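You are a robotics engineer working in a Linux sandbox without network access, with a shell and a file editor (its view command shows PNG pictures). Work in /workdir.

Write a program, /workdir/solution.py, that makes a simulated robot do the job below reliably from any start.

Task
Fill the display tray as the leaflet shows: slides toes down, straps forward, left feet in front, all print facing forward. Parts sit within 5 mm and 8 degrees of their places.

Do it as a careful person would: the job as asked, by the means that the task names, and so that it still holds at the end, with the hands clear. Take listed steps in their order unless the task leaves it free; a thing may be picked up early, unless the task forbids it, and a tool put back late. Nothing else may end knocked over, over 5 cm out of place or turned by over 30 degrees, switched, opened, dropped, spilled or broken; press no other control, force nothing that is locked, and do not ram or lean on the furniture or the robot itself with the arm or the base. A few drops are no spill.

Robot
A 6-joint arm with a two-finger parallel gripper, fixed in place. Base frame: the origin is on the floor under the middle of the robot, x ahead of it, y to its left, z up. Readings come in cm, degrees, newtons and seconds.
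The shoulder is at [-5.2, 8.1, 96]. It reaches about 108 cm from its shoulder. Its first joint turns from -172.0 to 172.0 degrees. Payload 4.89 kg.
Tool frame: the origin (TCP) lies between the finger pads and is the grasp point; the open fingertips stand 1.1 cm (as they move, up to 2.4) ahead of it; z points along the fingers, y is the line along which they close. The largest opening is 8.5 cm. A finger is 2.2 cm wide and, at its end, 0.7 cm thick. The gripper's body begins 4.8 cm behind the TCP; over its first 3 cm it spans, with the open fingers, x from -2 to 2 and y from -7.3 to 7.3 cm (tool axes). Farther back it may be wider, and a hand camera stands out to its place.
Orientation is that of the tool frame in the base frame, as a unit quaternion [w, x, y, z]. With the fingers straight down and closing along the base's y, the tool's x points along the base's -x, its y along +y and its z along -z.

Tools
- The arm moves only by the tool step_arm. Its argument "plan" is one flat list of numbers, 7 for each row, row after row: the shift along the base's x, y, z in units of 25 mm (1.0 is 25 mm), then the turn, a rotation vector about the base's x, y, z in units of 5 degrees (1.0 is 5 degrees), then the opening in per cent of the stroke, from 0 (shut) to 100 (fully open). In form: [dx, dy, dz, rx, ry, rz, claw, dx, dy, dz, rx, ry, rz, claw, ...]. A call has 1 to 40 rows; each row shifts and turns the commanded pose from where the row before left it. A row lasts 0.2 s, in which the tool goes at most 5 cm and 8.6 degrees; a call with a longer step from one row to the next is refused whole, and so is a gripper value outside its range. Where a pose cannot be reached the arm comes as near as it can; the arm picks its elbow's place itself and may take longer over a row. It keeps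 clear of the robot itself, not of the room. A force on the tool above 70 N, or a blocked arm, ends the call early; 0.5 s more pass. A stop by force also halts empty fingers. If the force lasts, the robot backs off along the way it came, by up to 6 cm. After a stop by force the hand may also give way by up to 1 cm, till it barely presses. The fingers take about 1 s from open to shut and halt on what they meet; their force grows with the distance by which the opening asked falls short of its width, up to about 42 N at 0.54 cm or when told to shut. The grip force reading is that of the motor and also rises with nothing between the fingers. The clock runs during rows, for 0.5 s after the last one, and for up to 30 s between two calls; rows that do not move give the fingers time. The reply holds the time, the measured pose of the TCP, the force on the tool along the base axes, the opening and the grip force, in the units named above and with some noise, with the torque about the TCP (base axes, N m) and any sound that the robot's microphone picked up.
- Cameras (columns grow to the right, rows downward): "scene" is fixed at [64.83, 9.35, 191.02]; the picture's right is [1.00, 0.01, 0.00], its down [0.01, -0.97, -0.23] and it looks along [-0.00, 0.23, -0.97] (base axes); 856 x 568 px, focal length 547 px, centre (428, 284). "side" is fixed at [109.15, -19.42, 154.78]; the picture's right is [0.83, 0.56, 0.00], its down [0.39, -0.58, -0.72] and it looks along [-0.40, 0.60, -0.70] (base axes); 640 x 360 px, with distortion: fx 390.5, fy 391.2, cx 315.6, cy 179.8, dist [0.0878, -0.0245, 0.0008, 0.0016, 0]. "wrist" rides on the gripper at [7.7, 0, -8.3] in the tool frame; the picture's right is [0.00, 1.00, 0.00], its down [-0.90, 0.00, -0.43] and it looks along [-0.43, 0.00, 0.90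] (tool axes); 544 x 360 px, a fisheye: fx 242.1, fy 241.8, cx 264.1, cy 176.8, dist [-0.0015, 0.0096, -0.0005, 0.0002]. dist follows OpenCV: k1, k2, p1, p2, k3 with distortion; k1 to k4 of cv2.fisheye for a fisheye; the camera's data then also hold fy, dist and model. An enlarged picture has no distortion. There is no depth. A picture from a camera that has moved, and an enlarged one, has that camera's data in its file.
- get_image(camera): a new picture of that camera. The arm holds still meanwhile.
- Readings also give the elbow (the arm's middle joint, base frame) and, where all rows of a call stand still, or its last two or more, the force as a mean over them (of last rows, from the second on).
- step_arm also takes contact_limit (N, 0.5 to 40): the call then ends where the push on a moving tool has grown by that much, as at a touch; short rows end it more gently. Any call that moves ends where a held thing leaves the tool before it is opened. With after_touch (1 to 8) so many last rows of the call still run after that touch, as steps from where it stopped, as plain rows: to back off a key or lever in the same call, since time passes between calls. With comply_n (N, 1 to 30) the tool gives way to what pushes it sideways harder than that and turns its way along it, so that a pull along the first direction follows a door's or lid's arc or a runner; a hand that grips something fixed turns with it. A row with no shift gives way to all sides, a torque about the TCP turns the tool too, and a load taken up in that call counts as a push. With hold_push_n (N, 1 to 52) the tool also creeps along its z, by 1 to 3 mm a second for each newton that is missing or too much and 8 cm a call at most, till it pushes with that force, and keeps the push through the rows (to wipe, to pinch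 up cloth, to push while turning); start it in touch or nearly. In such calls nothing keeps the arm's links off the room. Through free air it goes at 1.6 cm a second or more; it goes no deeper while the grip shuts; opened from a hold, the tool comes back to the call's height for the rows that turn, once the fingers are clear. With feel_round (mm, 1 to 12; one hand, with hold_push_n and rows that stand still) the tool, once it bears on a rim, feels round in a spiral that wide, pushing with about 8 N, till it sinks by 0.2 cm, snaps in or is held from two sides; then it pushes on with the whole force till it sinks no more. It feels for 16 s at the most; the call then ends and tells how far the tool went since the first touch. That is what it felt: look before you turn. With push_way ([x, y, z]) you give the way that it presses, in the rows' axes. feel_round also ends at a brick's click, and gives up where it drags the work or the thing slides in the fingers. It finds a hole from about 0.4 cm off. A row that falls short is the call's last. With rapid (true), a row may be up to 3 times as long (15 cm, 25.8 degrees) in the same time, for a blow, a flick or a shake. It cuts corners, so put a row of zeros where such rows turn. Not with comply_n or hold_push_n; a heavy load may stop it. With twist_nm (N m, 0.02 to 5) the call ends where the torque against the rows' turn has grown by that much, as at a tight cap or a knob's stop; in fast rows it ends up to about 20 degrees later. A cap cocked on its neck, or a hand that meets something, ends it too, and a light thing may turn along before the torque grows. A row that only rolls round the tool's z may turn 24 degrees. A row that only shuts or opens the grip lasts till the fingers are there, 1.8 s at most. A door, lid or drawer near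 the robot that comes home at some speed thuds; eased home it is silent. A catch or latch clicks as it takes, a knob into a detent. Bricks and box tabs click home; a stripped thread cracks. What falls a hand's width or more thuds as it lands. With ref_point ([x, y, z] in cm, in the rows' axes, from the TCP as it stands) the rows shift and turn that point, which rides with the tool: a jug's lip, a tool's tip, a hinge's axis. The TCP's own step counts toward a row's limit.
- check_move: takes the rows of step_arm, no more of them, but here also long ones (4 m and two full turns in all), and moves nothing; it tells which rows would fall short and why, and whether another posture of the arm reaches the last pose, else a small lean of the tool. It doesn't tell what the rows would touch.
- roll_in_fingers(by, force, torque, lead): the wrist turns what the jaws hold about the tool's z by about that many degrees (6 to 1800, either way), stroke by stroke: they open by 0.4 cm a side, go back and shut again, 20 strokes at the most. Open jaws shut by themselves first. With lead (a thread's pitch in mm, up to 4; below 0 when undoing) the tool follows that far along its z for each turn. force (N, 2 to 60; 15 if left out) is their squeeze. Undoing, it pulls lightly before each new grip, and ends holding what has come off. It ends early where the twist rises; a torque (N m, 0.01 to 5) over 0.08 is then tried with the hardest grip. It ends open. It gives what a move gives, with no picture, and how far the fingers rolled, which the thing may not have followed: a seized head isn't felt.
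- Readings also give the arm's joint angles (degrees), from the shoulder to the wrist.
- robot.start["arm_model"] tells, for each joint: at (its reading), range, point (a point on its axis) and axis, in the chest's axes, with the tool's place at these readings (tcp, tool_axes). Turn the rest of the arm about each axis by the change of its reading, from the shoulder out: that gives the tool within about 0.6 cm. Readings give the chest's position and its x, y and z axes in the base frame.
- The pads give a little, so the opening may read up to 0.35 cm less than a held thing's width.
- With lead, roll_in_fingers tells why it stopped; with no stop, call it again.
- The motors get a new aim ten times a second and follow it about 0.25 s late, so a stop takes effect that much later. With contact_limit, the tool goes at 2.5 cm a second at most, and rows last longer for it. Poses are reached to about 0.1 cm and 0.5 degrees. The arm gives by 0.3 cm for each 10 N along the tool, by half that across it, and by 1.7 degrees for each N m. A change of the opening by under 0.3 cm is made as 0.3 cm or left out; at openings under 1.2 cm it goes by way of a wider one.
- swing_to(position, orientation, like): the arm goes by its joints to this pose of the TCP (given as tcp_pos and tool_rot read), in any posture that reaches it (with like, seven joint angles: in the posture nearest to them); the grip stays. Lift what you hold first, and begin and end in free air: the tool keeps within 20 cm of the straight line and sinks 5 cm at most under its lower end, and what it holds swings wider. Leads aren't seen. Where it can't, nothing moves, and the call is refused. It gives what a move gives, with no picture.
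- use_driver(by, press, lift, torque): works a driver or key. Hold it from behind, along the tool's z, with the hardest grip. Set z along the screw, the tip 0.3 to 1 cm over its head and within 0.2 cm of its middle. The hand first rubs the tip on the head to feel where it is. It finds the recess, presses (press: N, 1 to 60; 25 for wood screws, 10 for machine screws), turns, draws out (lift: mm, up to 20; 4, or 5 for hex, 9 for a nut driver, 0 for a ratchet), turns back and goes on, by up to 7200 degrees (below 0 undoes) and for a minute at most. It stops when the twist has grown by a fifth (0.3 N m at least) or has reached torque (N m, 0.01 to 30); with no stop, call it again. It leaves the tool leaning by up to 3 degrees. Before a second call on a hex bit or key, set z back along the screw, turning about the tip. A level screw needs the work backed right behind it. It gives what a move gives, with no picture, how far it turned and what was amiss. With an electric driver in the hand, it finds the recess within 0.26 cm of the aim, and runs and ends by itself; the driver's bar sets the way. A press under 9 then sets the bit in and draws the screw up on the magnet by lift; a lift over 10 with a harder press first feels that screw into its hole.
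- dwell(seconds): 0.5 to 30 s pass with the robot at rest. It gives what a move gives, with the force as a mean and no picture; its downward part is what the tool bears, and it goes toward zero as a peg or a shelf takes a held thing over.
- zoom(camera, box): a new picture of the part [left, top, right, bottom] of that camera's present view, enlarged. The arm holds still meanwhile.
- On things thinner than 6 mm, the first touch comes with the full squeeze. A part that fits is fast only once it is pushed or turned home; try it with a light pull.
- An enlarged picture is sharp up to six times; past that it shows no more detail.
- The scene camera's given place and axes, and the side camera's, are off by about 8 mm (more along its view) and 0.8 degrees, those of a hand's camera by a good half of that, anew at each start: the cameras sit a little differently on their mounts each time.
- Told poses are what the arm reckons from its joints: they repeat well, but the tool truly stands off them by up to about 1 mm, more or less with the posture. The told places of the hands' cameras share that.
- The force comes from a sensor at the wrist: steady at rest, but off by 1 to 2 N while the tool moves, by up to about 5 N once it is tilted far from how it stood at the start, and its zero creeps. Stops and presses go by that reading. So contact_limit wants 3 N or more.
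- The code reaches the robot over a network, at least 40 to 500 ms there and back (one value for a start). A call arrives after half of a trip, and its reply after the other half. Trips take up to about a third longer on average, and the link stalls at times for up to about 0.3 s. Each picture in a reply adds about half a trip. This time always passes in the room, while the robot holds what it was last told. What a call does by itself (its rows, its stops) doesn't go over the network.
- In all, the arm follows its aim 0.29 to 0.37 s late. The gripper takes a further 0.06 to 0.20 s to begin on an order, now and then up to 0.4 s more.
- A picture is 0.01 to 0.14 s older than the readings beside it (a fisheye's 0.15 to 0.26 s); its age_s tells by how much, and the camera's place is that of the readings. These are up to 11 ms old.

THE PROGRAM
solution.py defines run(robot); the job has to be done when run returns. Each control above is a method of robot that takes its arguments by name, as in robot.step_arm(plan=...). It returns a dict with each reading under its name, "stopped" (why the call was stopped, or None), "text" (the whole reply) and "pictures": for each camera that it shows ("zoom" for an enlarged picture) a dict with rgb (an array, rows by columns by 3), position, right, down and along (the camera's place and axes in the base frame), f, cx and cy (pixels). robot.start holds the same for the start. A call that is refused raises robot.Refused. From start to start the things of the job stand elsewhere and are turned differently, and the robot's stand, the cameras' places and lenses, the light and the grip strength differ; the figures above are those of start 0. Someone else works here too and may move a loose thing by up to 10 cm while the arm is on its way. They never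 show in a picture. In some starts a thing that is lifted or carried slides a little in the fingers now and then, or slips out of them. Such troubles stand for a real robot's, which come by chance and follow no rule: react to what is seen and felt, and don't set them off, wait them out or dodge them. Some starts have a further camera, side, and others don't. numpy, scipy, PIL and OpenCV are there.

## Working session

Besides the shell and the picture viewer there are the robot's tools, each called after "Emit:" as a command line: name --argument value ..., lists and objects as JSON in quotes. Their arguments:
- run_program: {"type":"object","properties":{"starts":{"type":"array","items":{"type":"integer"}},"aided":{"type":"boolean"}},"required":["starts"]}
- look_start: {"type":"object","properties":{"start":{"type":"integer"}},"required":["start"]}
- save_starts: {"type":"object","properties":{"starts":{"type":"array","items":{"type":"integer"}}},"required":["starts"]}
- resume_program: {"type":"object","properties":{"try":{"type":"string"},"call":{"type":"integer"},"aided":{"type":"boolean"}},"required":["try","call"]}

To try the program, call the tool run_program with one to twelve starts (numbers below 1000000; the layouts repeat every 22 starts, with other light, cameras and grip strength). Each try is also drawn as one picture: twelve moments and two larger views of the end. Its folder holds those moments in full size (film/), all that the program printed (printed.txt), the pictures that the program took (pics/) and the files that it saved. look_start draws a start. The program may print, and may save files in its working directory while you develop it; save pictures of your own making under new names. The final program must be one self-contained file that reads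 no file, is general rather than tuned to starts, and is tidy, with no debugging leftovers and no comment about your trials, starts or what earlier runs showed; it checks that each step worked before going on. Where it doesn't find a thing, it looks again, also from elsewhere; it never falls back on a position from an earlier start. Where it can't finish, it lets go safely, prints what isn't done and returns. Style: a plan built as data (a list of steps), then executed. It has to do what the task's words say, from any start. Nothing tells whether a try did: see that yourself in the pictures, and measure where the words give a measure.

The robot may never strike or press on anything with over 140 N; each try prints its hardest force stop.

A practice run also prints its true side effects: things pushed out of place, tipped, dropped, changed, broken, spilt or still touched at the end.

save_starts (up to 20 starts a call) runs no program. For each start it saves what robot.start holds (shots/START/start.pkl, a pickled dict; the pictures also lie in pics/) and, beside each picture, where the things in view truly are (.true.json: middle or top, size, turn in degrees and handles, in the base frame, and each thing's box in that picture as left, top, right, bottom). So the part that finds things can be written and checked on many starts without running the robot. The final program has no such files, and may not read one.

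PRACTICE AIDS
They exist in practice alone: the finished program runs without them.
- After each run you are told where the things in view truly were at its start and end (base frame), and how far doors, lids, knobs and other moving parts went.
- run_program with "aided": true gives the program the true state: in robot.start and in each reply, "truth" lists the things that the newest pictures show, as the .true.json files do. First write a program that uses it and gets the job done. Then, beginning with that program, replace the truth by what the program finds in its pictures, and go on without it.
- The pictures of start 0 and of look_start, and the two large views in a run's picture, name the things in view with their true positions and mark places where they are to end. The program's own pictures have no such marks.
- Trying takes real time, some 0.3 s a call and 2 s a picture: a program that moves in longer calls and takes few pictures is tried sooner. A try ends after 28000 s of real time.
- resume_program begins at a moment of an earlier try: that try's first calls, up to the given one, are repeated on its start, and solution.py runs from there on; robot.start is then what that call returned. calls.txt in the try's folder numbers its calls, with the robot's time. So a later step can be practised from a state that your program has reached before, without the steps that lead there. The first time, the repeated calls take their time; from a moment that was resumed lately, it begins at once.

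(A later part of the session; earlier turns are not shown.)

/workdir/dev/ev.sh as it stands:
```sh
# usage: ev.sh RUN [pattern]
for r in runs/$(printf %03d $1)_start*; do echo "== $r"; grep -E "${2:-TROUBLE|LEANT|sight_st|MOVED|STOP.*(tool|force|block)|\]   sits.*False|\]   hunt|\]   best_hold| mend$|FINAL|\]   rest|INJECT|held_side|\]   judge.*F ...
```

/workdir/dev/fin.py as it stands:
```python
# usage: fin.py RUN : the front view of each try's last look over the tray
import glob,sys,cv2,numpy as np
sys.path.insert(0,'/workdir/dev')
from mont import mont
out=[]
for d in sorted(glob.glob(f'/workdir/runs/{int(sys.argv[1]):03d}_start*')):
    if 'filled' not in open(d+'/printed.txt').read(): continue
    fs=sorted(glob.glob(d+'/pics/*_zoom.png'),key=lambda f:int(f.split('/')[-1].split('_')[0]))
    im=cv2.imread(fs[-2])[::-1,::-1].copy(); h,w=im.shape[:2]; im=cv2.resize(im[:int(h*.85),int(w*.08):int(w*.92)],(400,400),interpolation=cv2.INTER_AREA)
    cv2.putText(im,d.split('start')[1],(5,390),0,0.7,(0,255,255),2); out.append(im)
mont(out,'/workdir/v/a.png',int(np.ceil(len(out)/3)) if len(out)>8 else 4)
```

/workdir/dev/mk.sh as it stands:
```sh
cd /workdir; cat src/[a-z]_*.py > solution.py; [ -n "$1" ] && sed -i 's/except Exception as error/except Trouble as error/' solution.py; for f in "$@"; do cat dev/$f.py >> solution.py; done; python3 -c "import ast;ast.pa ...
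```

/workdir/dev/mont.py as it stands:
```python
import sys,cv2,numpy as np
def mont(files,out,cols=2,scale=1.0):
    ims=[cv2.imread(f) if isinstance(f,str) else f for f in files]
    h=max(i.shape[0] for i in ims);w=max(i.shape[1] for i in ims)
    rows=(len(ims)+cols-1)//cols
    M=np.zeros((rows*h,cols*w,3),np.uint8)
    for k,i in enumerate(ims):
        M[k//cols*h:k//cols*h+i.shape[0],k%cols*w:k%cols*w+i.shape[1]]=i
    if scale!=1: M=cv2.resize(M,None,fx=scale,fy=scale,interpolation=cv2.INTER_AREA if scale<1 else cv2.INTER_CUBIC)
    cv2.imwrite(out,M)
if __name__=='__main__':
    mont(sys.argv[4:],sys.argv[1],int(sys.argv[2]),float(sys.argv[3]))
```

```bash
cd /workdir && cat src/f_slides.py
```

```text
# -------------------------------------------------------------------------------------- the slides

def side_hold(y, tilt, roll, flip, gap, width):
    """Tilted toward the toe and rolled to one side, with the fingers' corners just over the table."""
    axes = turn(Y, roll) @ turn(X, tilt) @ DOWN @ turn(Z, 90 + flip)
    tips = np.vstack([fingertips(gap), fingertips(0.6 * width)])
    pose = axes @ shift(z=-fingertip(0.6 * width))
    return Hold(shift(0, y, 0.3 - apply(pose, tips)[:, 2].min()) @ pose, gap, width)


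HEEL_HOLDS = [side_hold(-4.6, tilt, 0, 0, 6.0, 4.3) for tilt in (45, 52, 40)]
CARRY_HOLDS = [side_hold(1.0, tilt, roll, flip, 7.4, 5.55) for roll in (0, 20, -20)
               for tilt in (0, 15, -15, 30, -30, 40, -40) for flip in (0, 180)]


class Slide(Part):
    """A slide is stood up by its heel. Where the hand can't get at the heel, it is first laid elsewhere."""

    stages = ([(16, -0.35), (4, -0.35), (1.8, 0.08), (-0.1, 0.08)],)
    ends, checks, least_share = (-1, 1.6), ((0, 5), (90, 38)), 0.24
    tolerance = (0.42, 0.7, 0.6, 5.5, 8, 6)
    mendings, footprint = HEEL_HOLDS, (7, 16.5)

    def __init__(self, cell, name, colour, foot):
        seat = shift(COLUMNS[colour]) @ shift(*FEET[foot], FLOOR + 7.45) @ turn(X, -90) @ turn(Y, 180)
        super().__init__(cell, name, seat, ((-2.3, -7.45, 0), (2.3, -1.3, 2)),
                         ((-2.9, -1.3, 0), (2.9, 4.1, 4.8)), ((-2.8, 4.1, 0), (2.8, 7.45, 2.4)))
        self.colour, self.foot, self.appearance = colour, foot, slide_appearance(colour, foot)
        self.cues = self.loose_cues = slide_cues(colour, foot)
        self.spot = None                         # where it is to be laid

    def candidates(self, views):
        found = scan(views, slide_pattern(self.colour), at(self.tray.pose), 60, np.arange(0, 180, 6), 0.4, 3)
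        return [pose for score, pose in found if score > 0.5]

    def examine(self, pose):
        """Look at the slide of this colour that lies there, and read which foot it is.

        Glare can eat into its colour. If the print is not found, the outline is laid on edges of any kind.
        """
        view = self.cell.look_down(at(pose) + 2 * Z, 25, 12)
        (score, rough), = scan([view], slide_pattern(self.colour), at(pose), 4, np.arange(0, 180, 5), 0.3)
        for channel, swings in ((self.colour, (0, 180)), ("hues", (-8, 0, 8, 172, 180, 188))):
            fits = [fit([view], slide_cues(channel, self.foot), rough @ turn(Z, swing), ON_TABLE) for swing in swings]
            pose, _ = max(fits, key=lambda item: item[1] + read_foot(view, item[0])[0])
            match, foot = read_foot(view, pose)
            if score > 0.55 and match > 0.55:
                slide = self.cell.parts[f"{self.colour} {foot} slide"]
                slide.locate(fit([view], slide_cues(channel, foot), pose, ON_TABLE, (0.3, 0.2, 0.12))[0])
                return slide is self
        return False

    def room(self, hold, pose):
        tool = pose @ hold.pose
        room = min(self.cell.room(shift(z=z) @ tool, hold.gap, self) for z in (0, 2.5, 5))
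        return min(room, 2) - self.times_tried(tool)

    def ranked(self, holds, pose, least):
        """The holds for which the hand has room, best first."""
        rooms = [min(self.room(hold, pose), 1.2) - 0.01 * k for k, hold in enumerate(holds)]
        return [holds[k] for k in np.argsort(rooms)[::-1] if rooms[k] > least]

    def ease(self):
        if self.pose is None or self.cramped:
            return -99
        if self.ranked(HEEL_HOLDS, self.pose, 0.5):
            return 2
        return min(1, max(self.room(hold, self.pose) for hold in CARRY_HOLDS))

    def suits(self, spot, holds):
        return any(all(self.room(hold, spot @ turn(Z, swing)) > 1.2 for swing in (-5, 5)) for hold in holds)

    def choose_hold(self):
        """The hold, and the spot to lay the slide on if it can't go to the tray with that hold."""
        for hold in self.ranked(HEEL_HOLDS, self.pose, 0.1 if self.cramped else 0.5):
            return hold, None
        bare = self.cell.bare_spots(self)
        for least, next_holds in product((0.3, -0.3), (HEEL_HOLDS[:1], CARRY_HOLDS[:2])):
            suits = cache(lambda k: self.suits(bare[k], next_holds))
            for hold, k in product(self.ranked(CARRY_HOLDS, self.pose, least), range(len(bare))):
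                if suits(k) and self.room(hold, bare[k]) > 0.8:
                    return hold, bare[k]
        self.astray, self.cramped = self.cramped, True
        raise Trouble("the hand has no room to take it")

    def take(self):
        self.find()
        cell, (hold, self.spot) = self.cell, self.choose_hold()
        cell.travel(drawn_in(shift(z=6) @ self.pose @ hold.pose), hold.gap)
        pose, share = fit([cell.snap(at(self.pose), 12)], self.cues, self.pose, (0.5, 0.5, 0, 0, 0, 3))
        if share < 0.25 or norm(at(pose) - at(self.pose)) > 0.7:
            raise Trouble("it has moved")
        if cell.lower(self.pose @ hold.pose, limit=6) > 0.5:
            self.tried += [self.pose @ hold.pose] * 2
            raise Trouble("the fingers met something over it")
        self.seize(hold, self.spot is None)
        cell.rise(6)
        self.sight()

    def sight(self, radius=12):
        """Measure how the slide, squeezed as it is, lies in the fingers; it may have swung. Returns the view."""
        view = self.cell.snap(apply(self.pose, (0, 1 + radius - 12, 2)), radius)
        squeeze = self.grip @ np.diag([1, self.cell.arm.width / self.hold.width, 1, 1]) @ self.local
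        parts = [apply(squeeze, part) for part in SLIDE_PARTS[self.foot]]

        def fitted(swing, spread=(0.2, 0.6, 0.3, 6, 1, 2)):
            start = about((0, 0, 1.2), turn(Y, swing)) @ self.local
            return fit([view], lambda eye: [(self.colour, outline(parts, eye))], start, spread, held=True)

        local, share = fitted(0, (0.2, 0.6, 0.05, 4, 1, 2))
        if share < 0.65:
            local, share = max(map(fitted, range(-36, 37, 12)), key=share_of)
        if share > 0.5:
            swing, self.local = norm(rotation_vector(local @ self.grip)), local
            if swing > 8:
                self.spot, self.ready = None, self.ready and self.grip[1, 2] > 0.6 and reachable(self.entry)
        return view

    def goal(self, height, behind=0.0, aside=0.0):
        """Near the floor the toe is swung back to the wall. Further forward, the slide would lean, or stop the clip."""
        swing = about((0, -2, 0), turn(X, -2 if height < 3 else 0))
        return super().goal(height, behind, aside) @ self.local @ swing @ self.grip

    def align(self):
        if not self.tray.track(self.sight(20)):
            raise Trouble("the tray has moved")
        if not self.ready:
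            raise Trouble("it has swung in the fingers")

    def set_down(self):
        spot, self.spot = self.spot, None
        self.lay(self.rest() if spot is None else spot)

    def push_back(self):
        """Reach under the seated slide's strap with the shut fingers, and push its sole to the wall behind it."""
        fingers = turn(X, 75) @ DOWN @ turn(Z, 90) @ shift(z=-fingertip(0.3))
        before, behind = (self.target @ shift(0, -0.6, z) @ fingers for z in (2.9, 2.1))
        self.approach(before, 0.3)
        self.cell.lower(behind, limit=6)
        self.cell.go([before, before @ shift(z=-4), before @ shift(z=-8)])

    def lies_well(self):
        """Whether it lies flat on the table, with room for one of the usual holds."""
        flat = self.pose[2, 2] > 0.97 and at(self.pose)[2] < TABLE + 0.6 and self.examine(on_table(self.pose))
        self.astray = not (flat and self.ease() > -0.3)
        return not self.astray

    def suits_next_hold(self, spot):
        return self.suits(spot, HEEL_HOLDS[:1])

    @cached_property
    def holds(self):
        """Across the heel, the middle and the toe, askew at the ends, and across the heel's thickness."""
        places = [(shift(0, y, 1) @ turn(Y, roll), gap, width, abs(y) / 25 + abs(roll) / 100)
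                  for y, gap, width in ((-4.6, 6.0, 4.3), (1.0, 7.4, 5.55), (5.2, 7.2, 5.4)) for roll in (0, 20, -20)]
        places += [(shift(0, y, 1) @ turn(Z, skew), gap + abs(skew) / 30, width, 0.5 + abs(skew) / 100)
                   for y, gap, width in ((-5.7, 6.0, 4.3), (5.2, 7.0, 5.4)) for skew in range(-45, 46, 15)]
        places += [(shift(0, -4.8, 1) @ turn(Y, 90), 4.0, 1.9, 0.3)]
        holds = []
        for (place, gap, width, cost), tilt, flip in product(places, range(0, 360, 15), (0, 180)):
            pose = place @ turn(X, tilt) @ DOWN @ turn(Z, 90 + flip) @ shift(z=0.9 - fingertip(width))
            if self.leaves_room(pose, gap) and self.laid(pose):
                holds.append(Hold(pose, gap, width, cost + self.laid(pose)[0][0]))
        return holds

    def measure(self, views):
        middle = apply(self.seat, (0, 0, 2.36))[:2]

        def cues(eye):
            marks = outline(SLIDE_PARTS[self.foot], eye)
            points, eye = apply(self.seat, marks[:, :3]), apply(self.seat, eye)
            at_rim = points + (eye - points) * np.maximum(RIM - points[:, 2:], 0) / (eye[2] - points[:, 2:])
            return [(self.colour, marks[np.all(abs(at_rim[:, :2] - middle) < (3.1, 2.55), axis=1)])]
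        return fit(views, cues, self.target @ shift(z=-0.2), (0.4, 0.3, 0.4, 6, 4, 4), (1, 0.8, 0.5, 0.3, 0.2, 0.12))
```

```bash
cd /workdir && rm -rf old/src_v17 && cp -r src old/src_v17 && sh dev/mk.sh wrap && python3 -c "import solution" && wc -l solution.py
```

```text
2393 solution.py
```

Emit:
run_program --starts '[204,274,238,247,275,290,217,206]' --aided true

```text
start 204: the program ran to its end; ended at 1321 s after 531 calls; force stops 0; side effects: none; picture: runs/069_start204/film.png
truly, at the start (base frame, cm): display tray middle [57.3, 70.8, 79.6], turned -51.0 degrees; long divider middle [46.6, 60.2, 79.2], turned -49.0 degrees; short divider middle [75.1, 33.6, 79.2], turned 24.0 degrees; short divider middle [76.5, 30.4, 79.2], turned 24.0 degrees; short divider middle [77.9, 27.2, 79.2], turned 24.0 degrees; pink left-foot toddler slide middle [34.2, 74.6, 76.4], turned -45.0 degrees; pink right-foot toddler slide middle [82.7, 49.9, 76.4], turned 130.0 degrees; pink size clip middle [43.0, 53.6, 77.1], turned -45.0 degrees; green left-foot toddler slide middle [61.5, 45.9, 76.4], turned -49.0 degrees; green right-foot toddler slide middle [42.5, 93.8, 76.4], turned -62.0 degrees; green size clip middle [35.3, 61.4, 77.1], turned -45.0 degrees; orange left-foot toddler slide middle [20.9, 90.1, 76.4], turned 118.0 degrees; orange right-foot toddler slide middle [75.5, 57.4, 76.4], turned -26.0 degrees; orange size clip middle [46.9, 49.7, 77.1], turned -45.0 degrees; purple left-foot toddler slide middle [66.3, 38.7, 76.4], turned 137.0 degrees; purple right-foot toddler slide middle [27.3, 80.9, 76.4], turned -45.0 degrees
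truly, at the end (base frame, cm): display tray middle [55.3, 66.1, 79.6], turned -51.0 degrees; long divider middle [55.0, 66.0, 79.1], turned -51.0 degrees; short divider middle [50.7, 71.2, 79.1], turned 39.0 degrees; short divider middle [55.0, 66.0, 79.1], turned 39.0 degrees; short divider middle [59.2, 60.7, 79.1], turned 33.0 degrees; pink left-foot toddler slide middle [46.6, 72.3, 81.9], turned 129.0 degrees; pink right-foot toddler slide middle [51.0, 75.7, 81.9], turned 129.0 degrees; pink size clip middle [44.4, 70.1, 83.0], turned -51.0 degrees; green left-foot toddler slide middle [50.9, 66.9, 81.9], turned 129.0 degrees; green right-foot toddler slide middle [55.0, 70.6, 81.9], turned 129.0 degrees; green size clip middle [48.5, 65.0, 83.0], turned -51.0 degrees; orange left-foot toddler slide middle [55.1, 61.8, 81.9], turned 129.0 degrees; orange right-foot toddler slide middle [59.4, 65.2, 81.9], turned 129.0 degrees; orange size clip middle [52.7, 59.8, 83.0], turned -51.0 degrees; purple left-foot toddler slide middle [59.3, 56.6, 81.9], turned 129.0 degrees; purple right-foot toddler slide middle [63.8, 59.7, 81.9], turned 129.0 degrees
The tray is filled.

start 274: the program ran to its end; ended at 1181 s after 523 calls; force stops 0; side effects: none; picture: runs/069_start274/film.png
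truly, at the start (base frame, cm): display tray middle [47.4, 68.4, 79.6], turned -44.0 degrees; long divider middle [37.5, 58.6, 79.2], turned -42.0 degrees; short divider middle [72.7, 36.1, 79.2], turned 44.0 degrees; short divider middle [75.1, 33.5, 79.2], turned 44.0 degrees; short divider middle [77.5, 31.0, 79.2], turned 44.0 degrees; pink left-foot toddler slide middle [22.7, 72.0, 76.4], turned -47.0 degrees; pink right-foot toddler slide middle [72.3, 48.8, 76.4], turned 152.0 degrees; pink size clip middle [32.5, 50.7, 77.1], turned -48.0 degrees; green left-foot toddler slide middle [50.9, 42.4, 76.4], turned -49.0 degrees; green right-foot toddler slide middle [34.5, 90.3, 76.4], turned -5.0 degrees; green size clip middle [25.1, 58.8, 77.1], turned -48.0 degrees; orange left-foot toddler slide middle [18.2, 94.0, 76.4], turned 132.0 degrees; orange right-foot toddler slide middle [63.9, 56.5, 76.4], turned -37.0 degrees; orange size clip middle [36.2, 46.6, 77.1], turned -48.0 degrees; purple left-foot toddler slide middle [60.6, 35.0, 76.4], turned 131.0 degrees; purple right-foot toddler slide middle [17.2, 78.1, 76.4], turned -49.0 degrees
truly, at the end (base frame, cm): display tray middle [47.7, 69.2, 79.6], turned -46.0 degrees; long divider middle [47.4, 69.0, 79.1], turned -46.0 degrees; short divider middle [42.8, 73.9, 79.1], turned 44.0 degrees; short divider middle [47.4, 68.9, 79.1], turned 43.0 degrees; short divider middle [52.1, 64.0, 79.1], turned 44.0 degrees; pink left-foot toddler slide middle [38.5, 74.6, 81.9], turned 134.0 degrees; pink right-foot toddler slide middle [42.6, 78.3, 81.9], turned 134.0 degrees; pink size clip middle [36.3, 72.5, 83.0], turned -46.0 degrees; green left-foot toddler slide middle [43.3, 69.6, 81.9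], turned 134.0 degrees; green right-foot toddler slide middle [47.5, 73.2, 81.9], turned 134.0 degrees; green size clip middle [41.0, 67.6, 83.0], turned -46.0 degrees; orange left-foot toddler slide middle [47.8, 64.6, 81.9], turned 135.0 degrees; orange right-foot toddler slide middle [51.9, 68.6, 81.9], turned 133.0 degrees; orange size clip middle [45.6, 62.8, 83.0], turned -46.0 degrees; purple left-foot toddler slide middle [52.5, 59.9, 81.9], turned 134.0 degrees; purple right-foot toddler slide middle [56.6, 63.6, 81.9], turned 133.0 degrees
The tray is filled.

start 238: the program ran to its end; ended at 1341 s after 572 calls; force stops 0; side effects: none; picture: runs/069_start238/film.png
truly, at the start (base frame, cm): display tray middle [50.8, 57.2, 79.6], turned -44.0 degrees; long divider middle [39.6, 46.7, 79.2], turned -51.0 degrees; short divider middle [71.2, 22.0, 79.2], turned 69.0 degrees; short divider middle [74.4, 20.8, 79.2], turned 69.0 degrees; short divider middle [77.7, 19.6, 79.2], turned 69.0 degrees; pink left-foot toddler slide middle [27.2, 62.4, 76.4], turned -43.0 degrees; pink right-foot toddler slide middle [75.8, 41.6, 76.4], turned 136.0 degrees; pink size clip middle [34.0, 41.8, 77.1], turned -48.0 degrees; green left-foot toddler slide middle [54.3, 32.7, 76.4], turned -35.0 degrees; green right-foot toddler slide middle [37.3, 81.2, 76.4], turned -49.0 degrees; green size clip middle [26.6, 50.0, 77.1], turned -48.0 degrees; orange left-foot toddler slide middle [24.9, 88.0, 76.4], turned 133.0 degrees; orange right-foot toddler slide middle [69.4, 48.1, 76.4], turned -44.0 degrees; orange size clip middle [37.7, 37.7, 77.1], turned -48.0 degrees; purple left-foot toddler slide middle [62.6, 27.9, 76.4], turned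 137.0 degrees; purple right-foot toddler slide middle [21.1, 68.6, 76.4], turned -47.0 degrees
truly, at the end (base frame, cm): display tray middle [51.8, 58.2, 79.6], turned -47.0 degrees; long divider middle [51.6, 58.0, 79.1], turned -47.0 degrees; short divider middle [46.9, 62.9, 79.1], turned 43.0 degrees; short divider middle [51.5, 57.9, 79.1], turned 43.0 degrees; short divider middle [56.2, 53.0, 79.1], turned 43.0 degrees; pink left-foot toddler slide middle [42.7, 63.6, 81.9], turned 133.0 degrees; pink right-foot toddler slide middle [46.8, 67.4, 81.9], turned 133.0 degrees; pink size clip middle [40.5, 61.5, 83.0], turned -47.0 degrees; green left-foot toddler slide middle [47.4, 58.6, 81.9], turned 133.0 degrees; green right-foot toddler slide middle [51.5, 62.4, 81.9], turned 133.0 degrees; green size clip middle [45.2, 56.5, 83.0], turned -47.0 degrees; orange left-foot toddler slide middle [52.0, 53.7, 81.9], turned 133.0 degrees; orange right-foot toddler slide middle [56.0, 57.5, 81.9], turned 133.0 degrees; orange size clip middle [49.8, 51.6, 83.0], turned -47.0 degrees; purple left-foot toddler slide middle [56.7, 48.8, 81.9], turned 133.0 degrees; purple right-foot toddler slide middle [60.6, 52.3, 81.9], turned 131.0 degrees
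The tray is filled.

start 247: the program ran to its end; ended at 1279 s after 562 calls; force stops 0; side effects: none; picture: runs/069_start247/film.png
truly, at the start (base frame, cm): display tray middle [47.8, 54.5, 79.6], turned -47.0 degrees; long divider middle [39.9, 46.5, 79.2], turned -51.0 degrees; short divider middle [74.1, 25.0, 79.2], turned 18.0 degrees; short divider middle [75.2, 21.7, 79.2], turned 18.0 degrees; short divider middle [76.3, 18.4, 79.2], turned 18.0 degrees; pink left-foot toddler slide middle [26.1, 60.7, 76.4], turned -44.0 degrees; pink right-foot toddler slide middle [73.4, 37.7, 76.4], turned 134.0 degrees; pink size clip middle [35.5, 41.6, 77.1], turned -44.0 degrees; green left-foot toddler slide middle [54.4, 31.8, 76.4], turned -49.0 degrees; green right-foot toddler slide middle [38.7, 80.9, 76.4], turned -36.0 degrees; green size clip middle [27.6, 49.3, 77.1], turned -44.0 degrees; orange left-foot toddler slide middle [17.6, 78.5, 76.4], turned 138.0 degrees; orange right-foot toddler slide middle [65.9, 44.0, 76.4], turned -48.0 degrees; orange size clip middle [39.4, 37.8, 77.1], turned -44.0 degrees; purple left-foot toddler slide middle [60.8, 25.1, 76.4], turned 140.0 degrees; purple right-foot toddler slide middle [18.6, 64.5, 76.4], turned -47.0 degrees
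truly, at the end (base frame, cm): display tray middle [48.2, 54.9, 79.6], turned -47.0 degrees; long divider middle [48.1, 54.7, 79.1], turned -47.0 degrees; short divider middle [43.5, 59.6, 79.1], turned 43.0 degrees; short divider middle [48.0, 54.7, 79.1], turned 43.0 degrees; short divider middle [52.7, 49.6, 79.1], turned 43.0 degrees; pink left-foot toddler slide middle [39.2, 60.4, 81.9], turned 133.0 degrees; pink right-foot toddler slide middle [43.3, 64.2, 81.9], turned 133.0 degrees; pink size clip middle [37.0, 58.3, 83.0], turned -47.0 degrees; green left-foot toddler slide middle [43.9, 55.4, 81.9], turned 133.0 degrees; green right-foot toddler slide middle [48.0, 59.1, 81.9], turned 133.0 degrees; green size clip middle [41.7, 53.3, 83.0], turned -47.0 degrees; orange left-foot toddler slide middle [48.5, 50.3, 81.9], turned 133.0 degrees; orange right-foot toddler slide middle [52.4, 54.3, 81.9], turned 132.0 degrees; orange size clip middle [46.2, 48.5, 83.0], turned -47.0 degrees; purple left-foot toddler slide middle [53.1, 45.5, 81.9], turned 133.0 degrees; purple right-foot toddler slide middle [57.2, 49.1, 81.9], turned 133.0 degrees
The tray is filled.

start 275: the program ran to its end; ended at 1265 s after 539 calls; force stops 0; side effects: none; picture: runs/069_start275/film.png
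truly, at the start (base frame, cm): display tray middle [52.3, 56.8, 79.6], turned -46.0 degrees; long divider middle [44.5, 48.5, 79.2], turned -48.0 degrees; short divider middle [75.3, 24.8, 79.2], turned 70.0 degrees; short divider middle [78.6, 23.7, 79.2], turned 70.0 degrees; short divider middle [81.8, 22.5, 79.2], turned 70.0 degrees; pink left-foot toddler slide middle [31.3, 64.4, 76.4], turned -44.0 degrees; pink right-foot toddler slide middle [78.6, 40.5, 76.4], turned 134.0 degrees; pink size clip middle [37.7, 45.1, 77.1], turned -42.0 degrees; green left-foot toddler slide middle [56.3, 33.8, 76.4], turned -46.0 degrees; green right-foot toddler slide middle [42.5, 83.6, 76.4], turned -71.0 degrees; green size clip middle [29.4, 52.4, 77.1], turned -42.0 degrees; orange left-foot toddler slide middle [31.1, 92.1, 76.4], turned 145.0 degrees; orange right-foot toddler slide middle [71.9, 47.6, 76.4], turned -51.0 degrees; orange size clip middle [41.8, 41.4, 77.1], turned -42.0 degrees; purple left-foot toddler slide middle [62.9, 27.3, 76.4], turned 145.0 degrees; purple right-foot toddler slide middle [23.2, 70.2, 76.4], turned -50.0 degrees
truly, at the end (base frame, cm): display tray middle [53.2, 58.0, 79.6], turned -47.0 degrees; long divider middle [53.0, 57.7, 79.1], turned -47.0 degrees; short divider middle [48.4, 62.7, 79.1], turned 43.0 degrees; short divider middle [52.9, 57.8, 79.1], turned 43.0 degrees; short divider middle [57.6, 52.7, 79.1], turned 43.0 degrees; pink left-foot toddler slide middle [44.1, 63.5, 81.9], turned 133.0 degrees; pink right-foot toddler slide middle [48.0, 67.3, 81.9], turned 132.0 degrees; pink size clip middle [42.0, 61.4, 83.0], turned -47.0 degrees; green left-foot toddler slide middle [48.8, 58.5, 81.9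], turned 133.0 degrees; green right-foot toddler slide middle [52.8, 62.3, 81.9], turned 133.0 degrees; green size clip middle [46.6, 56.4, 83.0], turned -47.0 degrees; orange left-foot toddler slide middle [53.3, 53.5, 81.9], turned 133.0 degrees; orange right-foot toddler slide middle [57.5, 57.3, 81.9], turned 133.0 degrees; orange size clip middle [51.1, 51.5, 83.0], turned -47.0 degrees; purple left-foot toddler slide middle [58.0, 48.5, 81.9], turned 132.0 degrees; purple right-foot toddler slide middle [62.0, 52.3, 81.9], turned 133.0 degrees
The tray is filled.

start 290: the program ran to its end; ended at 1335 s after 577 calls; force stops 0; side effects: none; picture: runs/069_start290/film.png
truly, at the start (base frame, cm): display tray middle [46.2, 66.6, 79.6], turned -45.0 degrees; long divider middle [40.5, 58.8, 79.2], turned -45.0 degrees; short divider middle [73.5, 39.1, 79.2], turned 25.0 degrees; short divider middle [75.0, 35.9, 79.2], turned 25.0 degrees; short divider middle [76.4, 32.7, 79.2], turned 25.0 degrees; pink left-foot toddler slide middle [25.2, 72.9, 76.4], turned -39.0 degrees; pink right-foot toddler slide middle [69.6, 48.4, 76.4], turned 126.0 degrees; pink size clip middle [34.6, 54.2, 77.1], turned -43.0 degrees; green left-foot toddler slide middle [49.6, 41.3, 76.4], turned -46.0 degrees; green right-foot toddler slide middle [33.1, 93.3, 76.4], turned -49.0 degrees; green size clip middle [26.5, 61.7, 77.1], turned -43.0 degrees; orange left-foot toddler slide middle [17.4, 95.4, 76.4], turned 131.0 degrees; orange right-foot toddler slide middle [63.1, 55.9, 76.4], turned -48.0 degrees; orange size clip middle [38.6, 50.5, 77.1], turned -43.0 degrees; purple left-foot toddler slide middle [56.2, 35.7, 76.4], turned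 142.0 degrees; purple right-foot toddler slide middle [18.1, 79.3, 76.4], turned -53.0 degrees
truly, at the end (base frame, cm): display tray middle [47.1, 67.5, 79.6], turned -45.0 degrees; long divider middle [46.9, 67.3, 79.1], turned -45.0 degrees; short divider middle [42.0, 72.1, 79.1], turned 45.0 degrees; short divider middle [46.8, 67.3, 79.1], turned 45.0 degrees; short divider middle [51.6, 62.5, 79.1], turned 45.0 degrees; pink left-foot toddler slide middle [37.7, 72.6, 81.8], turned 135.0 degrees; pink right-foot toddler slide middle [41.9, 76.5, 81.9], turned 135.0 degrees; pink size clip middle [35.8, 70.4, 83.0], turned -45.0 degrees; green left-foot toddler slide middle [42.7, 67.8, 81.9], turned 135.0 degrees; green right-foot toddler slide middle [46.6, 71.8, 81.9], turned 135.0 degrees; green size clip middle [40.6, 65.6, 83.0], turned -45.0 degrees; orange left-foot toddler slide middle [47.3, 63.2, 81.9], turned 135.0 degrees; orange right-foot toddler slide middle [51.3, 67.1, 81.9], turned 135.0 degrees; orange size clip middle [45.3, 60.9, 83.0], turned -45.0 degrees; purple left-foot toddler slide middle [52.2, 58.1, 81.9], turned 135.0 degrees; purple right-foot toddler slide middle [56.2, 62.2, 81.9], turned 135.0 degrees
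The tray is filled.

start 217: the program ran to its end; ended at 1187 s after 513 calls; force stops 0; side effects: none; picture: runs/069_start217/film.png
truly, at the start (base frame, cm): display tray middle [52.0, 60.1, 79.6], turned -46.0 degrees; long divider middle [45.0, 49.6, 79.2], turned -36.0 degrees; short divider middle [75.0, 26.3, 79.2], turned 36.0 degrees; short divider middle [77.1, 23.5, 79.2], turned 36.0 degrees; short divider middle [79.2, 20.7, 79.2], turned 36.0 degrees; pink left-foot toddler slide middle [31.3, 68.1, 76.4], turned -43.0 degrees; pink right-foot toddler slide middle [77.1, 41.7, 76.4], turned 131.0 degrees; pink size clip middle [37.8, 44.2, 77.1], turned -42.0 degrees; green left-foot toddler slide middle [58.0, 35.3, 76.4], turned -49.0 degrees; green right-foot toddler slide middle [45.0, 86.3, 76.4], turned -55.0 degrees; green size clip middle [29.6, 51.6, 77.1], turned -42.0 degrees; orange left-foot toddler slide middle [16.4, 80.0, 76.4], turned 119.0 degrees; orange right-foot toddler slide middle [69.6, 48.0, 76.4], turned -56.0 degrees; orange size clip middle [41.9, 40.6, 77.1], turned -42.0 degrees; purple left-foot toddler slide middle [64.3, 29.0, 76.4], turned 139.0 degrees; purple right-foot toddler slide middle [22.0, 70.5, 76.4], turned -47.0 degrees
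truly, at the end (base frame, cm): display tray middle [52.4, 60.4, 79.6], turned -46.0 degrees; long divider middle [52.2, 60.2, 79.1], turned -46.0 degrees; short divider middle [47.4, 65.1, 79.1], turned 44.0 degrees; short divider middle [52.1, 60.2, 79.1], turned 44.0 degrees; short divider middle [56.9, 55.3, 79.1], turned 45.0 degrees; pink left-foot toddler slide middle [43.4, 65.6, 81.9], turned 134.0 degrees; pink right-foot toddler slide middle [47.3, 69.5, 81.9], turned 134.0 degrees; pink size clip middle [41.0, 63.6, 83.0], turned -46.0 degrees; green left-foot toddler slide middle [47.9, 60.9, 81.9], turned 134.0 degrees; green right-foot toddler slide middle [52.1, 64.5, 81.9], turned 134.0 degrees; green size clip middle [45.8, 58.7, 83.0], turned -46.0 degrees; orange left-foot toddler slide middle [52.6, 56.0, 81.9], turned 134.0 degrees; orange right-foot toddler slide middle [56.6, 59.8, 81.9], turned 134.0 degrees; orange size clip middle [50.5, 53.8, 83.0], turned -46.0 degrees; purple left-foot toddler slide middle [57.3, 51.2, 81.9], turned 134.0 degrees; purple right-foot toddler slide middle [61.4, 54.8, 81.9], turned 135.0 degrees
The tray is filled.

start 206: the program ran to its end; ended at 1270 s after 490 calls; force stops 0; side effects: none; picture: runs/069_start206/film.png
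truly, at the start (base frame, cm): display tray middle [42.6, 63.0, 79.6], turned -56.0 degrees; long divider middle [34.6, 52.7, 79.2], turned -41.0 degrees; short divider middle [76.1, 39.2, 79.2], turned 25.0 degrees; short divider middle [77.6, 36.1, 79.2], turned 25.0 degrees; short divider middle [79.1, 32.9, 79.2], turned 25.0 degrees; pink left-foot toddler slide middle [18.2, 66.6, 76.4], turned -41.0 degrees; pink right-foot toddler slide middle [66.9, 44.5, 76.4], turned 141.0 degrees; pink size clip middle [28.7, 49.2, 77.1], turned -48.0 degrees; green left-foot toddler slide middle [48.0, 39.1, 76.4], turned -49.0 degrees; green right-foot toddler slide middle [35.1, 87.3, 76.4], turned -57.0 degrees; green size clip middle [21.4, 57.4, 77.1], turned -48.0 degrees; orange left-foot toddler slide middle [11.4, 91.1, 76.4], turned 146.0 degrees; orange right-foot toddler slide middle [62.6, 53.5, 76.4], turned -45.0 degrees; orange size clip middle [32.3, 45.1, 77.1], turned -48.0 degrees; purple left-foot toddler slide middle [55.1, 28.7, 76.4], turned 147.0 degrees; purple right-foot toddler slide middle [16.5, 78.0, 76.4], turned -48.0 degrees
truly, at the end (base frame, cm): display tray middle [43.0, 63.3, 79.6], turned -56.0 degrees; long divider middle [42.7, 63.2, 79.1], turned -56.0 degrees; short divider middle [38.9, 68.8, 79.1], turned 34.0 degrees; short divider middle [42.7, 63.2, 79.1], turned 34.0 degrees; short divider middle [46.5, 57.6, 79.1], turned 35.0 degrees; pink left-foot toddler slide middle [35.0, 70.1, 81.9], turned 124.0 degrees; pink right-foot toddler slide middle [39.5, 73.3, 81.9], turned 124.0 degrees; pink size clip middle [32.4, 68.5, 83.0], turned -56.0 degrees; green left-foot toddler slide middle [38.7, 64.5, 81.9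], turned 124.0 degrees; green right-foot toddler slide middle [43.4, 67.6, 81.9], turned 124.0 degrees; green size clip middle [36.2, 62.8, 83.0], turned -56.0 degrees; orange left-foot toddler slide middle [42.5, 59.1, 81.9], turned 124.0 degrees; orange right-foot toddler slide middle [47.1, 62.1, 81.9], turned 124.0 degrees; orange size clip middle [39.9, 57.3, 83.0], turned -56.0 degrees; purple left-foot toddler slide middle [46.4, 53.3, 81.9], turned 124.0 degrees; purple right-foot toddler slide middle [50.9, 56.4, 81.9], turned 124.0 degrees
The tray is filled.
```

```bash
cd /workdir && python3 dev/fin.py 069 && sh dev/ev.sh 069 | cut -c1-220 | head -120
```

```text
== runs/006_start5dev/ev.sh: line 2: printf: 069: invalid octal number
```

View /workdir/v/a.png

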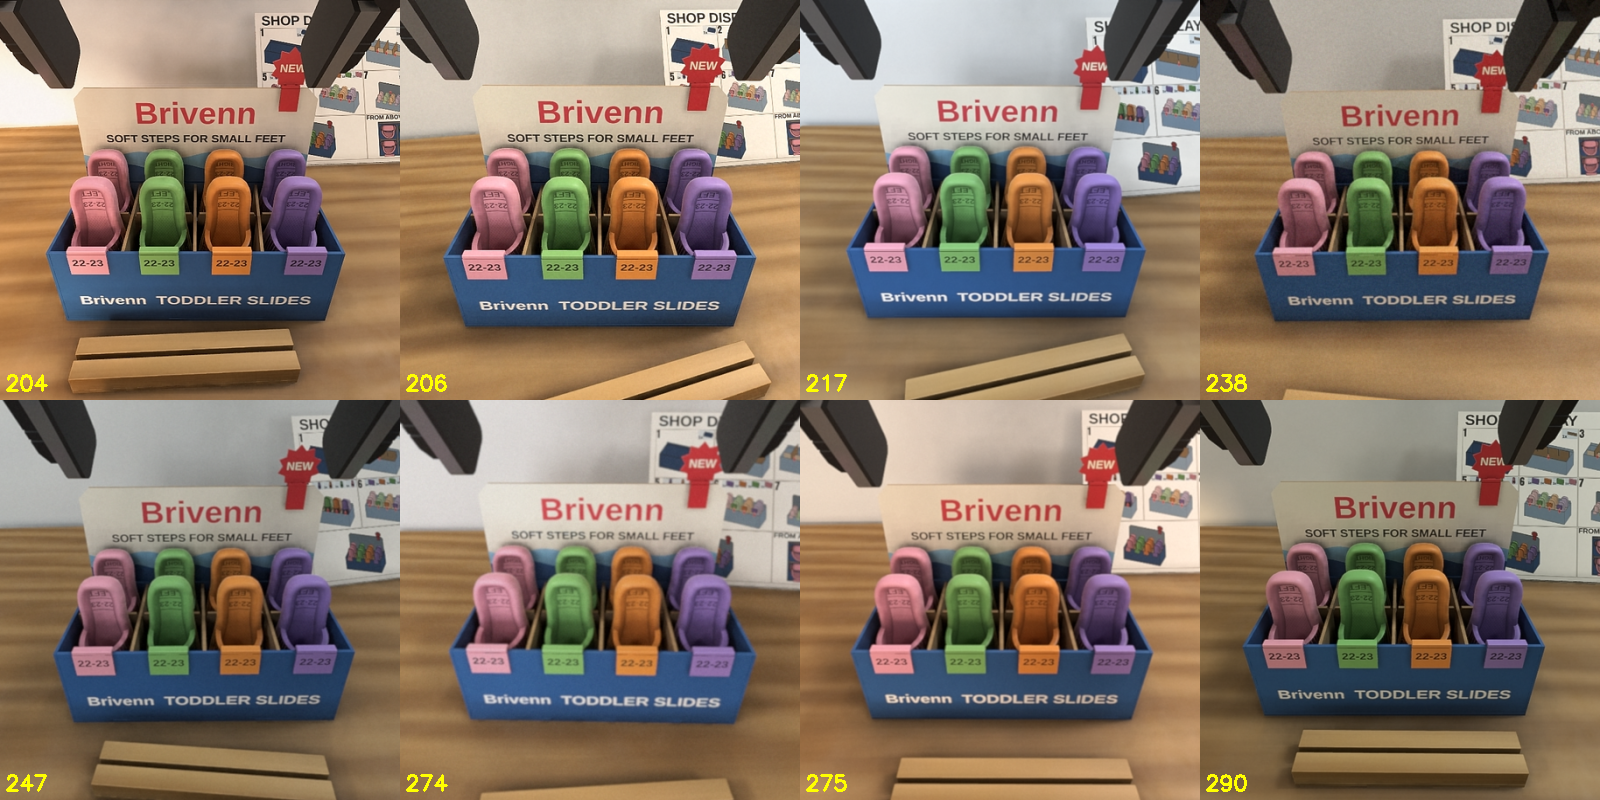

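```bash
cd /workdir && sh dev/ev.sh 69 | cut -c1-200 | head -150
```

```text
== runs/069_start204
[79 181s]    MOVED display tray [ 53.7  65.8  79.6 -50.    0. ] from [ 57.3  70.8  79.6 -51.    0. ]
[79 181s]    MOVED long divider [ 53.4  65.5  79.1 -50.    0. ] from [ 57.1  70.6  79.1 -51.    0. ]
[531 1321s] FINAL -0.1+0.2/90 +0.0+0.2/90 +0.0+0.2/90 -0.3+0.1/90 -0.2+0.2/90 -0.1+0.2/90 -0.3+0.2/90 +0.1+0.1/90
[531 1321s] END cpu 73 rss 307
== runs/069_start206
[490 1269s] FINAL +0.1+0.3/90 -0.1+0.2/90 +0.0+0.2/90 +0.1+0.3/90 -0.2+0.3/90 -0.1+0.3/90 -0.0+0.3/90 -0.1+0.2/90
[490 1269s] END cpu 57 rss 303
== runs/069_start217
[513 1186s] FINAL +0.2+0.2/90 +0.1+0.2/90 -0.1+0.2/90 +0.2+0.2/90 -0.1+0.2/90 -0.1+0.1/90 -0.2+0.2/90 +0.1+0.1/90
[513 1186s] END cpu 59 rss 308
== runs/069_start238
[47 99s]    STOP row  5: the held thing left the tool; the commanded pose is now the me [0.1, 0.1, 0.0] w 0.0
[47 99s] TROUBLE ('it is not in the fingers',) follow<go
[48 100s] TROUBLE ('it is not in the fingers',) follow<grip
[333 803s]   sits  purple left slide False err [ 0.06 -0.2  -0.01  7.82 -1.49 -0.37] true [10.12 -3.11  8.  ] (180, 83)
[337 816s]   seize_seated mend<advance mend
[572 1340s] FINAL +0.0+0.1/90 +0.1+0.2/90 +0.1+0.2/90 +0.1+0.2/90 +0.0+0.2/90 -0.0+0.1/90 +0.0+0.3/90 +0.1-0.1/90
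[572 1340s] END cpu 66 rss 308
== runs/069_start247
[229 524s]    STOP row  9: the held thing left the tool; the commanded pose is now the me [0.9, -2.4, 1.5] w 0.0
[229 524s] TROUBLE ('it is not in the fingers',) follow<go
[230 525s] TROUBLE ('it is not in the fingers',) follow<grip
[254 584s]   hunt  at [-25.2  -0.3   2.5] tilt 2 true 0 err [-0.03  0.07 -0.08]
[562 1279s] FINAL +0.0+0.3/90 +0.1+0.3/90 +0.1+0.3/90 +0.2+0.3/90 +0.2+0.2/90 -0.1+0.2/90 +0.0+0.3/90 +0.2+0.2/90
[562 1279s] END cpu 83 rss 325
== runs/069_start274
[523 1181s] FINAL -0.1+0.2/90 +0.1+0.2/90 +0.1+0.2/90 +0.4+0.2/90 -0.0-0.0/90 -0.1+0.1/90 -0.2+0.1/90 +0.0+0.1/90
[523 1181s] END cpu 62 rss 307
== runs/069_start275
[441 1037s]    STOP row  10: the held thing left the tool; the commanded pose is now the m [0.4, 0.0, 0.0] w 0.0
[441 1037s] TROUBLE ('it is not in the fingers',) follow<go
[442 1038s] TROUBLE ('it is not in the fingers',) follow<grip
[448 1051s]   sits  purple clip False err [ 0.05 -0.29  3.45  0.29 -0.08  0.08] true None []
[468 1098s]   hunt  at [ 17.  -10.9   0.4] tilt 87 true None err None
[468 1098s]   best_hold  cost 0.00 gap 5.0 tip [ 0.   0.5 -1.2] way [ 0.    0.71 -0.71] world [ 0.2   0.64 -0.74] room 1.4
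[539 1264s] FINAL -0.0+0.2/90 -0.1+0.1/90 +0.0+0.2/90 -0.0+0.2/90 -0.0+0.1/90 +0.0+0.2/90 +0.0+0.1/90 -0.0+0.1/90
[539 1264s] END cpu 76 rss 323
== runs/069_start290
[354 857s]    STOP row  28: the held thing left the tool; the commanded pose is now the m [0.1, -0.6, -0.4] w 0.12
[354 857s] TROUBLE ('it is not in the fingers',) follow<go
[355 858s] TROUBLE ('it is not in the fingers',) follow<grip
[379 915s]   hunt  at [-35.7  -6.7   2.8] tilt 3 true 0 err [-0.15 -0.11 -0.4 ]
[385 937s]    MOVED orange left-fo [ 19.7  93.   76.4 -93.    0. ] from [ 16.7  88.   76.4 -93.    0. ]
[385 937s] TROUBLE ('it has moved',) 
[577 1335s] FINAL -0.1+0.1/92 +0.2+0.2/90 +0.1+0.2/90 +0.0+0.2/90 -0.2+0.2/90 -0.1+0.2/90 +0.1+0.1/90 -0.0+0.2/90
[577 1335s] END cpu 87 rss 326
```

```bash
cd /workdir && cat dev/wrap.py | head -150; ls runs/069_start204 | head -20; cat dev/mkm.py; cat dev/d_card.py; cat dev/d_far.py
```

```text
# ---- development logging
import pickle as _pk, sys as _sys, time as _tm, traceback as _tb
np.set_printoptions(suppress=True,linewidth=220,precision=2)
_LOG=open('log.txt','w'); _ST=dict(n=0,views=[],truth={},job=None,clock=0,fits=[],rel=None,sits=[])
def _p(*a): print(f"[{_ST['n']} {_ST['clock']:.0f}s]",*a,file=_LOG,flush=True)
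def _d(a,b): d=inv(b)@a; return np.r_[at(d),rotation_vector(d)].round(2)
def _who(k=2):
    f=_sys._getframe(k); out=[]
    while f and len(out)<2:
        if f.f_code.co_name not in ('g','fit','scan','<genexpr>','<listcomp>','_tinit','<lambda>','_vinit'): out.append(f.f_code.co_name)
        f=f.f_back
    return '<'.join(out)
def _truth(T):
    j=_ST['job']; H=j and j.held
    for t in T or []:
        v=np.r_[t['centre'],t['yaw'],t['tilt']]; nm=t['name']
        if H and norm(v[:3]-apply(H.pose,H.bounds.mean((0,1))))<2.5 and ((H.colour or 'divider') in nm):
            if _ST['rel'] is None or _ST['rel'][0] is not H: _ST['rel']=(H,None)
            rel=np.r_[apply(inv(j.arm.pose),v[:3]),v[4]-np.degrees(np.arccos(np.clip(H.pose[2,2],-1,1)))]
            if _ST['rel'][1] is not None and (norm(rel[:3]-_ST['rel'][1][:3])>.22): _p('   SLIP',H.name,_ST['rel'][1],rel)
            _ST['rel']=(H,rel); _p('   held',nm[:12],'centre err',apply(inv(H.pose),v[:3])-(H.bounds.max((0,1))+H.bounds.min((0,1)))/2,'tilt err',round(rel[3]))
            _ST['truth'].pop(nm,None); continue
        if 'short' in nm: continue
        o=_ST['truth'].get(nm)
        ch=o is not None and (norm(v[:3]-o[:3])>.25 or abs(v[3:]-o[3:]).max()>2)
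        if ch: _p('   MOVED' if norm(v[:3]-o[:3])>1.5 else '   truth',nm[:14],v,'from',o)
        if o is None or ch: _ST['truth'][nm]=v
    if not H: _ST['rel']=None
class _Robot:
    def __init__(s,r): s._r=r; s.start=r.start; s.Refused=r.Refused
    def __getattr__(s,n):
        def f(**k):
            r=getattr(s._r,n)(**k); _ST['n']+=1; _ST['clock']=r.get('clock',_ST['clock'])
            if r.get('stopped'): _p('   STOP',r['stopped'][11:15],'touch' if 'changed by as' in r['stopped'] else r['stopped'][15:80],r.get('wrist_force'),'w',r['width'])
            if n=='step_arm' and not r.get('stopped') and ('short' in r['text'] or 'reach' in r['text']): _p('   SHORT',r['text'][:400].replace('\n',' '))
            if 'leant' in r['text']: _p('   LEANT',[l for l in r['text'].split('\n') if 'leant' in l])
            if n=='zoom': _ST['tr']=r.get('truth'); _truth(r.get('truth'))
            return r
        return f
_vi=View.__init__
def _vinit(s,picture,camera,tool=None,gap=None):
    _vi(s,picture,camera,tool,gap); s.k=len(_ST['views'])
    _ST['views'].append(dict(n=_ST['n'],pic={k:v for k,v in picture.items() if k!='rgb'},tool=tool,gap=gap,truth=_ST.get('tr'),who=_who(3),tray=None if _ST['job'] is None else _ST['job'].tray.pose))
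View.__init__=_vinit
_fit=fit
def fit(views,cues,pose,spread,*a,**k):
    r=_fit(views,cues,pose,spread,*a,**k); _p('  fit',_who(),[v.k for v in views],_d(r[0],pose),round(r[1],2))
    _ST['fits'].append(dict(who=_who(),n=_ST['n'],part=_ST.get('part'),share=r[1],views=[v.k for v in views],start=pose,pose=r[0],held=k.get('held',False),marks=[cues(at(inv(inv(v.pose)@(v.tool@r[0] if k.get('held') else r[0])))) for v in views])); return r
_scan=scan
def scan(*a,**k):
    r=_scan(*a,**k); _p('  scan',_who(),a[1][0][0],[(round(s,2),at(p)[:2].round(1).tolist(),round(yaw_of(p))) for s,p in r]); return r
def _trace(cls,name,show):
    f=getattr(cls,name)
    def g(s,*a,**k):
        r=f(s,*a,**k); t=show(s,a,r)
        if t!='': _p(' ',name,_who(),t)
        return r
    g.__name__=name; setattr(cls,name,g)
_trace(Cell,'lower',lambda s,a,r:f'left {r:.2f} off {_d(s.arm.pose,a[-1])} F {s.arm.force} w {s.arm.width}')
_trace(Arm,'grip',lambda s,a,r:f'{a[0]:.1f} -> {r}')
_trace(Slide,'choose_hold',lambda s,a,r:f'heel {HEEL_HOLDS.index(r[0])}' if r[1] is None else f'carry {CARRY_HOLDS.index(r[0])} room {s.room(r[0],s.pose):.1f} to {_d(r[1],s.cell.tray.pose)[[0,1,5]]}')
def _sat(s,a,r):
    T=[t for t in _ST.get('tr') or [] if norm(np.array(t['centre'])-apply(s.pose,(s.bounds.max((0,1))+s.bounds.min((0,1)))/2))<1.5 and (s.colour or 'divider') in t['name']]
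    c=apply(inv(s.cell.tray.pose),np.array(T[0]['centre'])) if T else None
    return f"{s.name} {r} err {_d(s.pose,s.target)} true {c} {T and (round(T[0]['yaw']-yaw_of(s.cell.tray.pose)),T[0]['tilt'])}"
_trace(Part,'sits',_sat)
_ji=Job.__init__
def _jinit(s,robot): _ji(s,robot); _ST['job']=s
Job.__init__=_jinit
_ti=Trouble.__init__
def _tinit(s,*a): _ti(s,*a); _p('TROUBLE',a,_who())
Trouble.__init__=_tinit
def _save():
    j=_ST['job']; ix=lambda b: None if b is None else -1 if b is j.arm else j.things.index(b)
    _pk.dump(dict(things=[(ix(t.base),t.local) for t in j.things],flags=[{k:getattr(t,k) for k in ('astray','done','home','ready') if hasattr(t,k)} for t in j.things],cam=(j.wrist.error,j.wrist.gain),overview=[v.k for v in j.overview],gap=j.arm.gap),open(f'state_{_ST["n"]:04d}.pkl','wb'))
_ip=Part.advance
def _ipart(part):
    if _ST.get('part')!=part.name: _p('STEP',part.name); _ST['part']=part.name
    _save(); return _ip(part)
Part.advance=_ipart
def _terr(s):
    c=apply(s.pose,s.middle); key=s.name.replace(' slide','-foot').replace(' clip',' size').split()[-2:]
    T=[t for v in _ST['views'][-4:] for t in v['truth'] or [] if all(k in t['name'] for k in key)]
    t=min(T,key=lambda t:norm(t['centre']-c)) if T else None
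    return f"at {apply(inv(s.tray.pose),c).round(1)} tilt {np.degrees(np.arccos(np.clip(s.pose[2,2],-1,1))):.0f} true {t and t['tilt']} err {t and apply(inv(s.pose),t['centre'])-s.middle}"
_trace(Part,'hunt',lambda s,a,r:_terr(s))
_trace(Part,'best_hold',lambda s,a,r:f"cost {r[0].cost:.2f} gap {r[0].gap:.1f} tip {at(r[0].pose@shift(z=2.4)).round(1)} way {r[0].pose[:3,2].round(2)} world {r[1][:3,2].round(2)} room {s.cell.room(r[1],r[0].gap,s):.1f}")
_trace(Part,'seize_seated',lambda s,a,r:'mend'); _trace(Slide,'push_back',lambda s,a,r:'mend')
_trace(Part,'rest',lambda s,a,r:f"{apply(inv(s.tray.pose),at(r)).round(1)} z {r[:3,2].round(2)}")
_trace(Arm,'load',lambda s,a,r:f'{r:.2f} w {s.width}')
_trace(Card,'held_side',lambda s,a,r:r)
_trace(Card,'sight_standing',lambda s,a,r:f'{r:.2f} true {[apply(inv(a[0]),np.array(t["centre"]))[:2].round(2) for t in _ST["tr"] or [] if "divider" in t["name"] and norm(t["centre"][:2]-at(a[0])[:2])<4]}')
_trace(Part,'judge',lambda s,a,r:f"{s.name} {s.done} {_d(r[0],s.target)} {r[1]:.2f}" if 'review' in _who(3) else '')
_run=run
def run(robot):
    t0=_tm.process_time()
    try: _run(_Robot(robot))
    except Exception: _p(_tb.format_exc()); print(_tb.format_exc()[-160:])
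    _T=_ST.get('tr') or []
    _P=[tpose for t in _T if 'tray' in t['name'] for tpose in [shift(*t['centre'][:2],TABLE)@turn(Z,t['yaw'])]]
    if _P:
        _E=[(t['name'].replace('-foot toddler slide','')[:12],*(apply(inv(_P[0]),t['centre'])[:2]-(COLUMNS[t['name'].split()[0]],2.46 if 'right' in t['name'] else -3.11)).round(2).tolist(),t['tilt']) for t in _T if 'slide' in t['name']]
        _p('FINAL',' '.join(f'{x:+.1f}{y:+.1f}/{k}' for n,x,y,k in _E))
    _p('END cpu',round(_tm.process_time()-t0),'rss',__import__('resource').getrusage(0).ru_maxrss//1000); j=_ST['job']
    _pk.dump(dict(views=_ST['views'],fits=_ST['fits'],cam=(j.wrist.error,j.wrist.gain,j.overhead.error,j.overhead.gain),things=[(getattr(t,'name',None),t.pose) for t in j.things]),open('dev.pkl','wb'))
calls.txt
dev.pkl
film
film.png
log.txt
pics
printed.txt
solution.py
state_0037.pkl
state_0047.pkl
state_0066.pkl
state_0079.pkl
state_0089.pkl
state_0103.pkl
state_0107.pkl
state_0117.pkl
state_0131.pkl
state_0135.pkl
state_0145.pkl
state_0159.pkl
# usage: mkm.py driver.py RUN:START:N ... [+module]  -> solution.py that restores whichever state matches the clock
import sys,base64,subprocess,pickle
drv=sys.argv[1]; mods=[a[1:] for a in sys.argv[2:] if a[0]=='+']; SS={}
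for a in sys.argv[2:]:
    if a[0]=='+': continue
    run,st,n=a.split(':'); d=f'/workdir/runs/{int(run):03d}_start{st}'
    t=[float(l.split()[1]) for l in open(d+'/calls.txt') if l.split()[0]==n][0]
    SS[t]=base64.b64encode(open(f'{d}/state_{int(n):04d}.pkl','rb').read())
subprocess.run(['sh','/workdir/dev/mk.sh','wrap',*mods],check=True)
src=open('/workdir/dev/mkres.py').read().split("write(f'''")[1].split("'''+open")[0].replace('{{','{').replace('}}','}')
src=src.replace("S=_pk.loads(_b64.b64decode({base64.b64encode(S)!r}))",f"SS={SS!r}; S=_pk.loads(_b64.b64decode(SS[min(SS,key=lambda t:abs(t-robot.start['clock']))]))")
open('/workdir/solution.py','a').write(src+open(drv).read()); print(list(SS))

TRIES=5
def drive(j):
    p=next(p for p in j.parts.values() if p.astray or p.base is j.arm)
    j.overview=j.look_round()
    print(p.name,j.persist(Job.install,[p.name]))

def drive(j):
    p=j.parts['green right slide']
    j.overview=j.look_round()
    print(p.name,j.persist(Job.install,[p.name]))
```

```bash
cd /workdir && grep -n "short" runs/069_start204/log.txt | cut -c1-220 | head -40
```

```text
91:[79 181s] STEP left short divider
97:[91 207s]    held short divide centre err [-0.02  0.02 -0.04] tilt err 0
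102:[95 220s]    held short divide centre err [-0.03  0.05 -0.04] tilt err 0
113:[107 248s]   sits advance<_ipart left short divider True err [0.06 0.02 0.09 0.37 0.58 0.56] true [-6.8  -0.36  5.1 ] (91, 0)
114:[107 248s] STEP middle short divider
120:[119 276s]    held short divide centre err [-0.03  0.02 -0.15] tilt err 0
125:[123 289s]    held short divide centre err [-0.03  0.08 -0.07] tilt err 0
137:[135 318s]   sits advance<_ipart middle short divider True err [0.01 0.08 0.06 0.26 0.25 0.29] true [-0.04 -0.34  5.1 ] (0, 0)
138:[135 318s] STEP right short divider
144:[147 345s]    held short divide centre err [-0.04  0.01  0.11] tilt err 0
149:[151 358s]    held short divide centre err [-0.04  0.01  0.05] tilt err 0
160:[163 386s]   sits advance<_ipart right short divider True err [ 0.02 -0.02  0.12  0.18  0.28 -0.01] true [ 6.82 -0.37  5.1 ] (89, 0)
```

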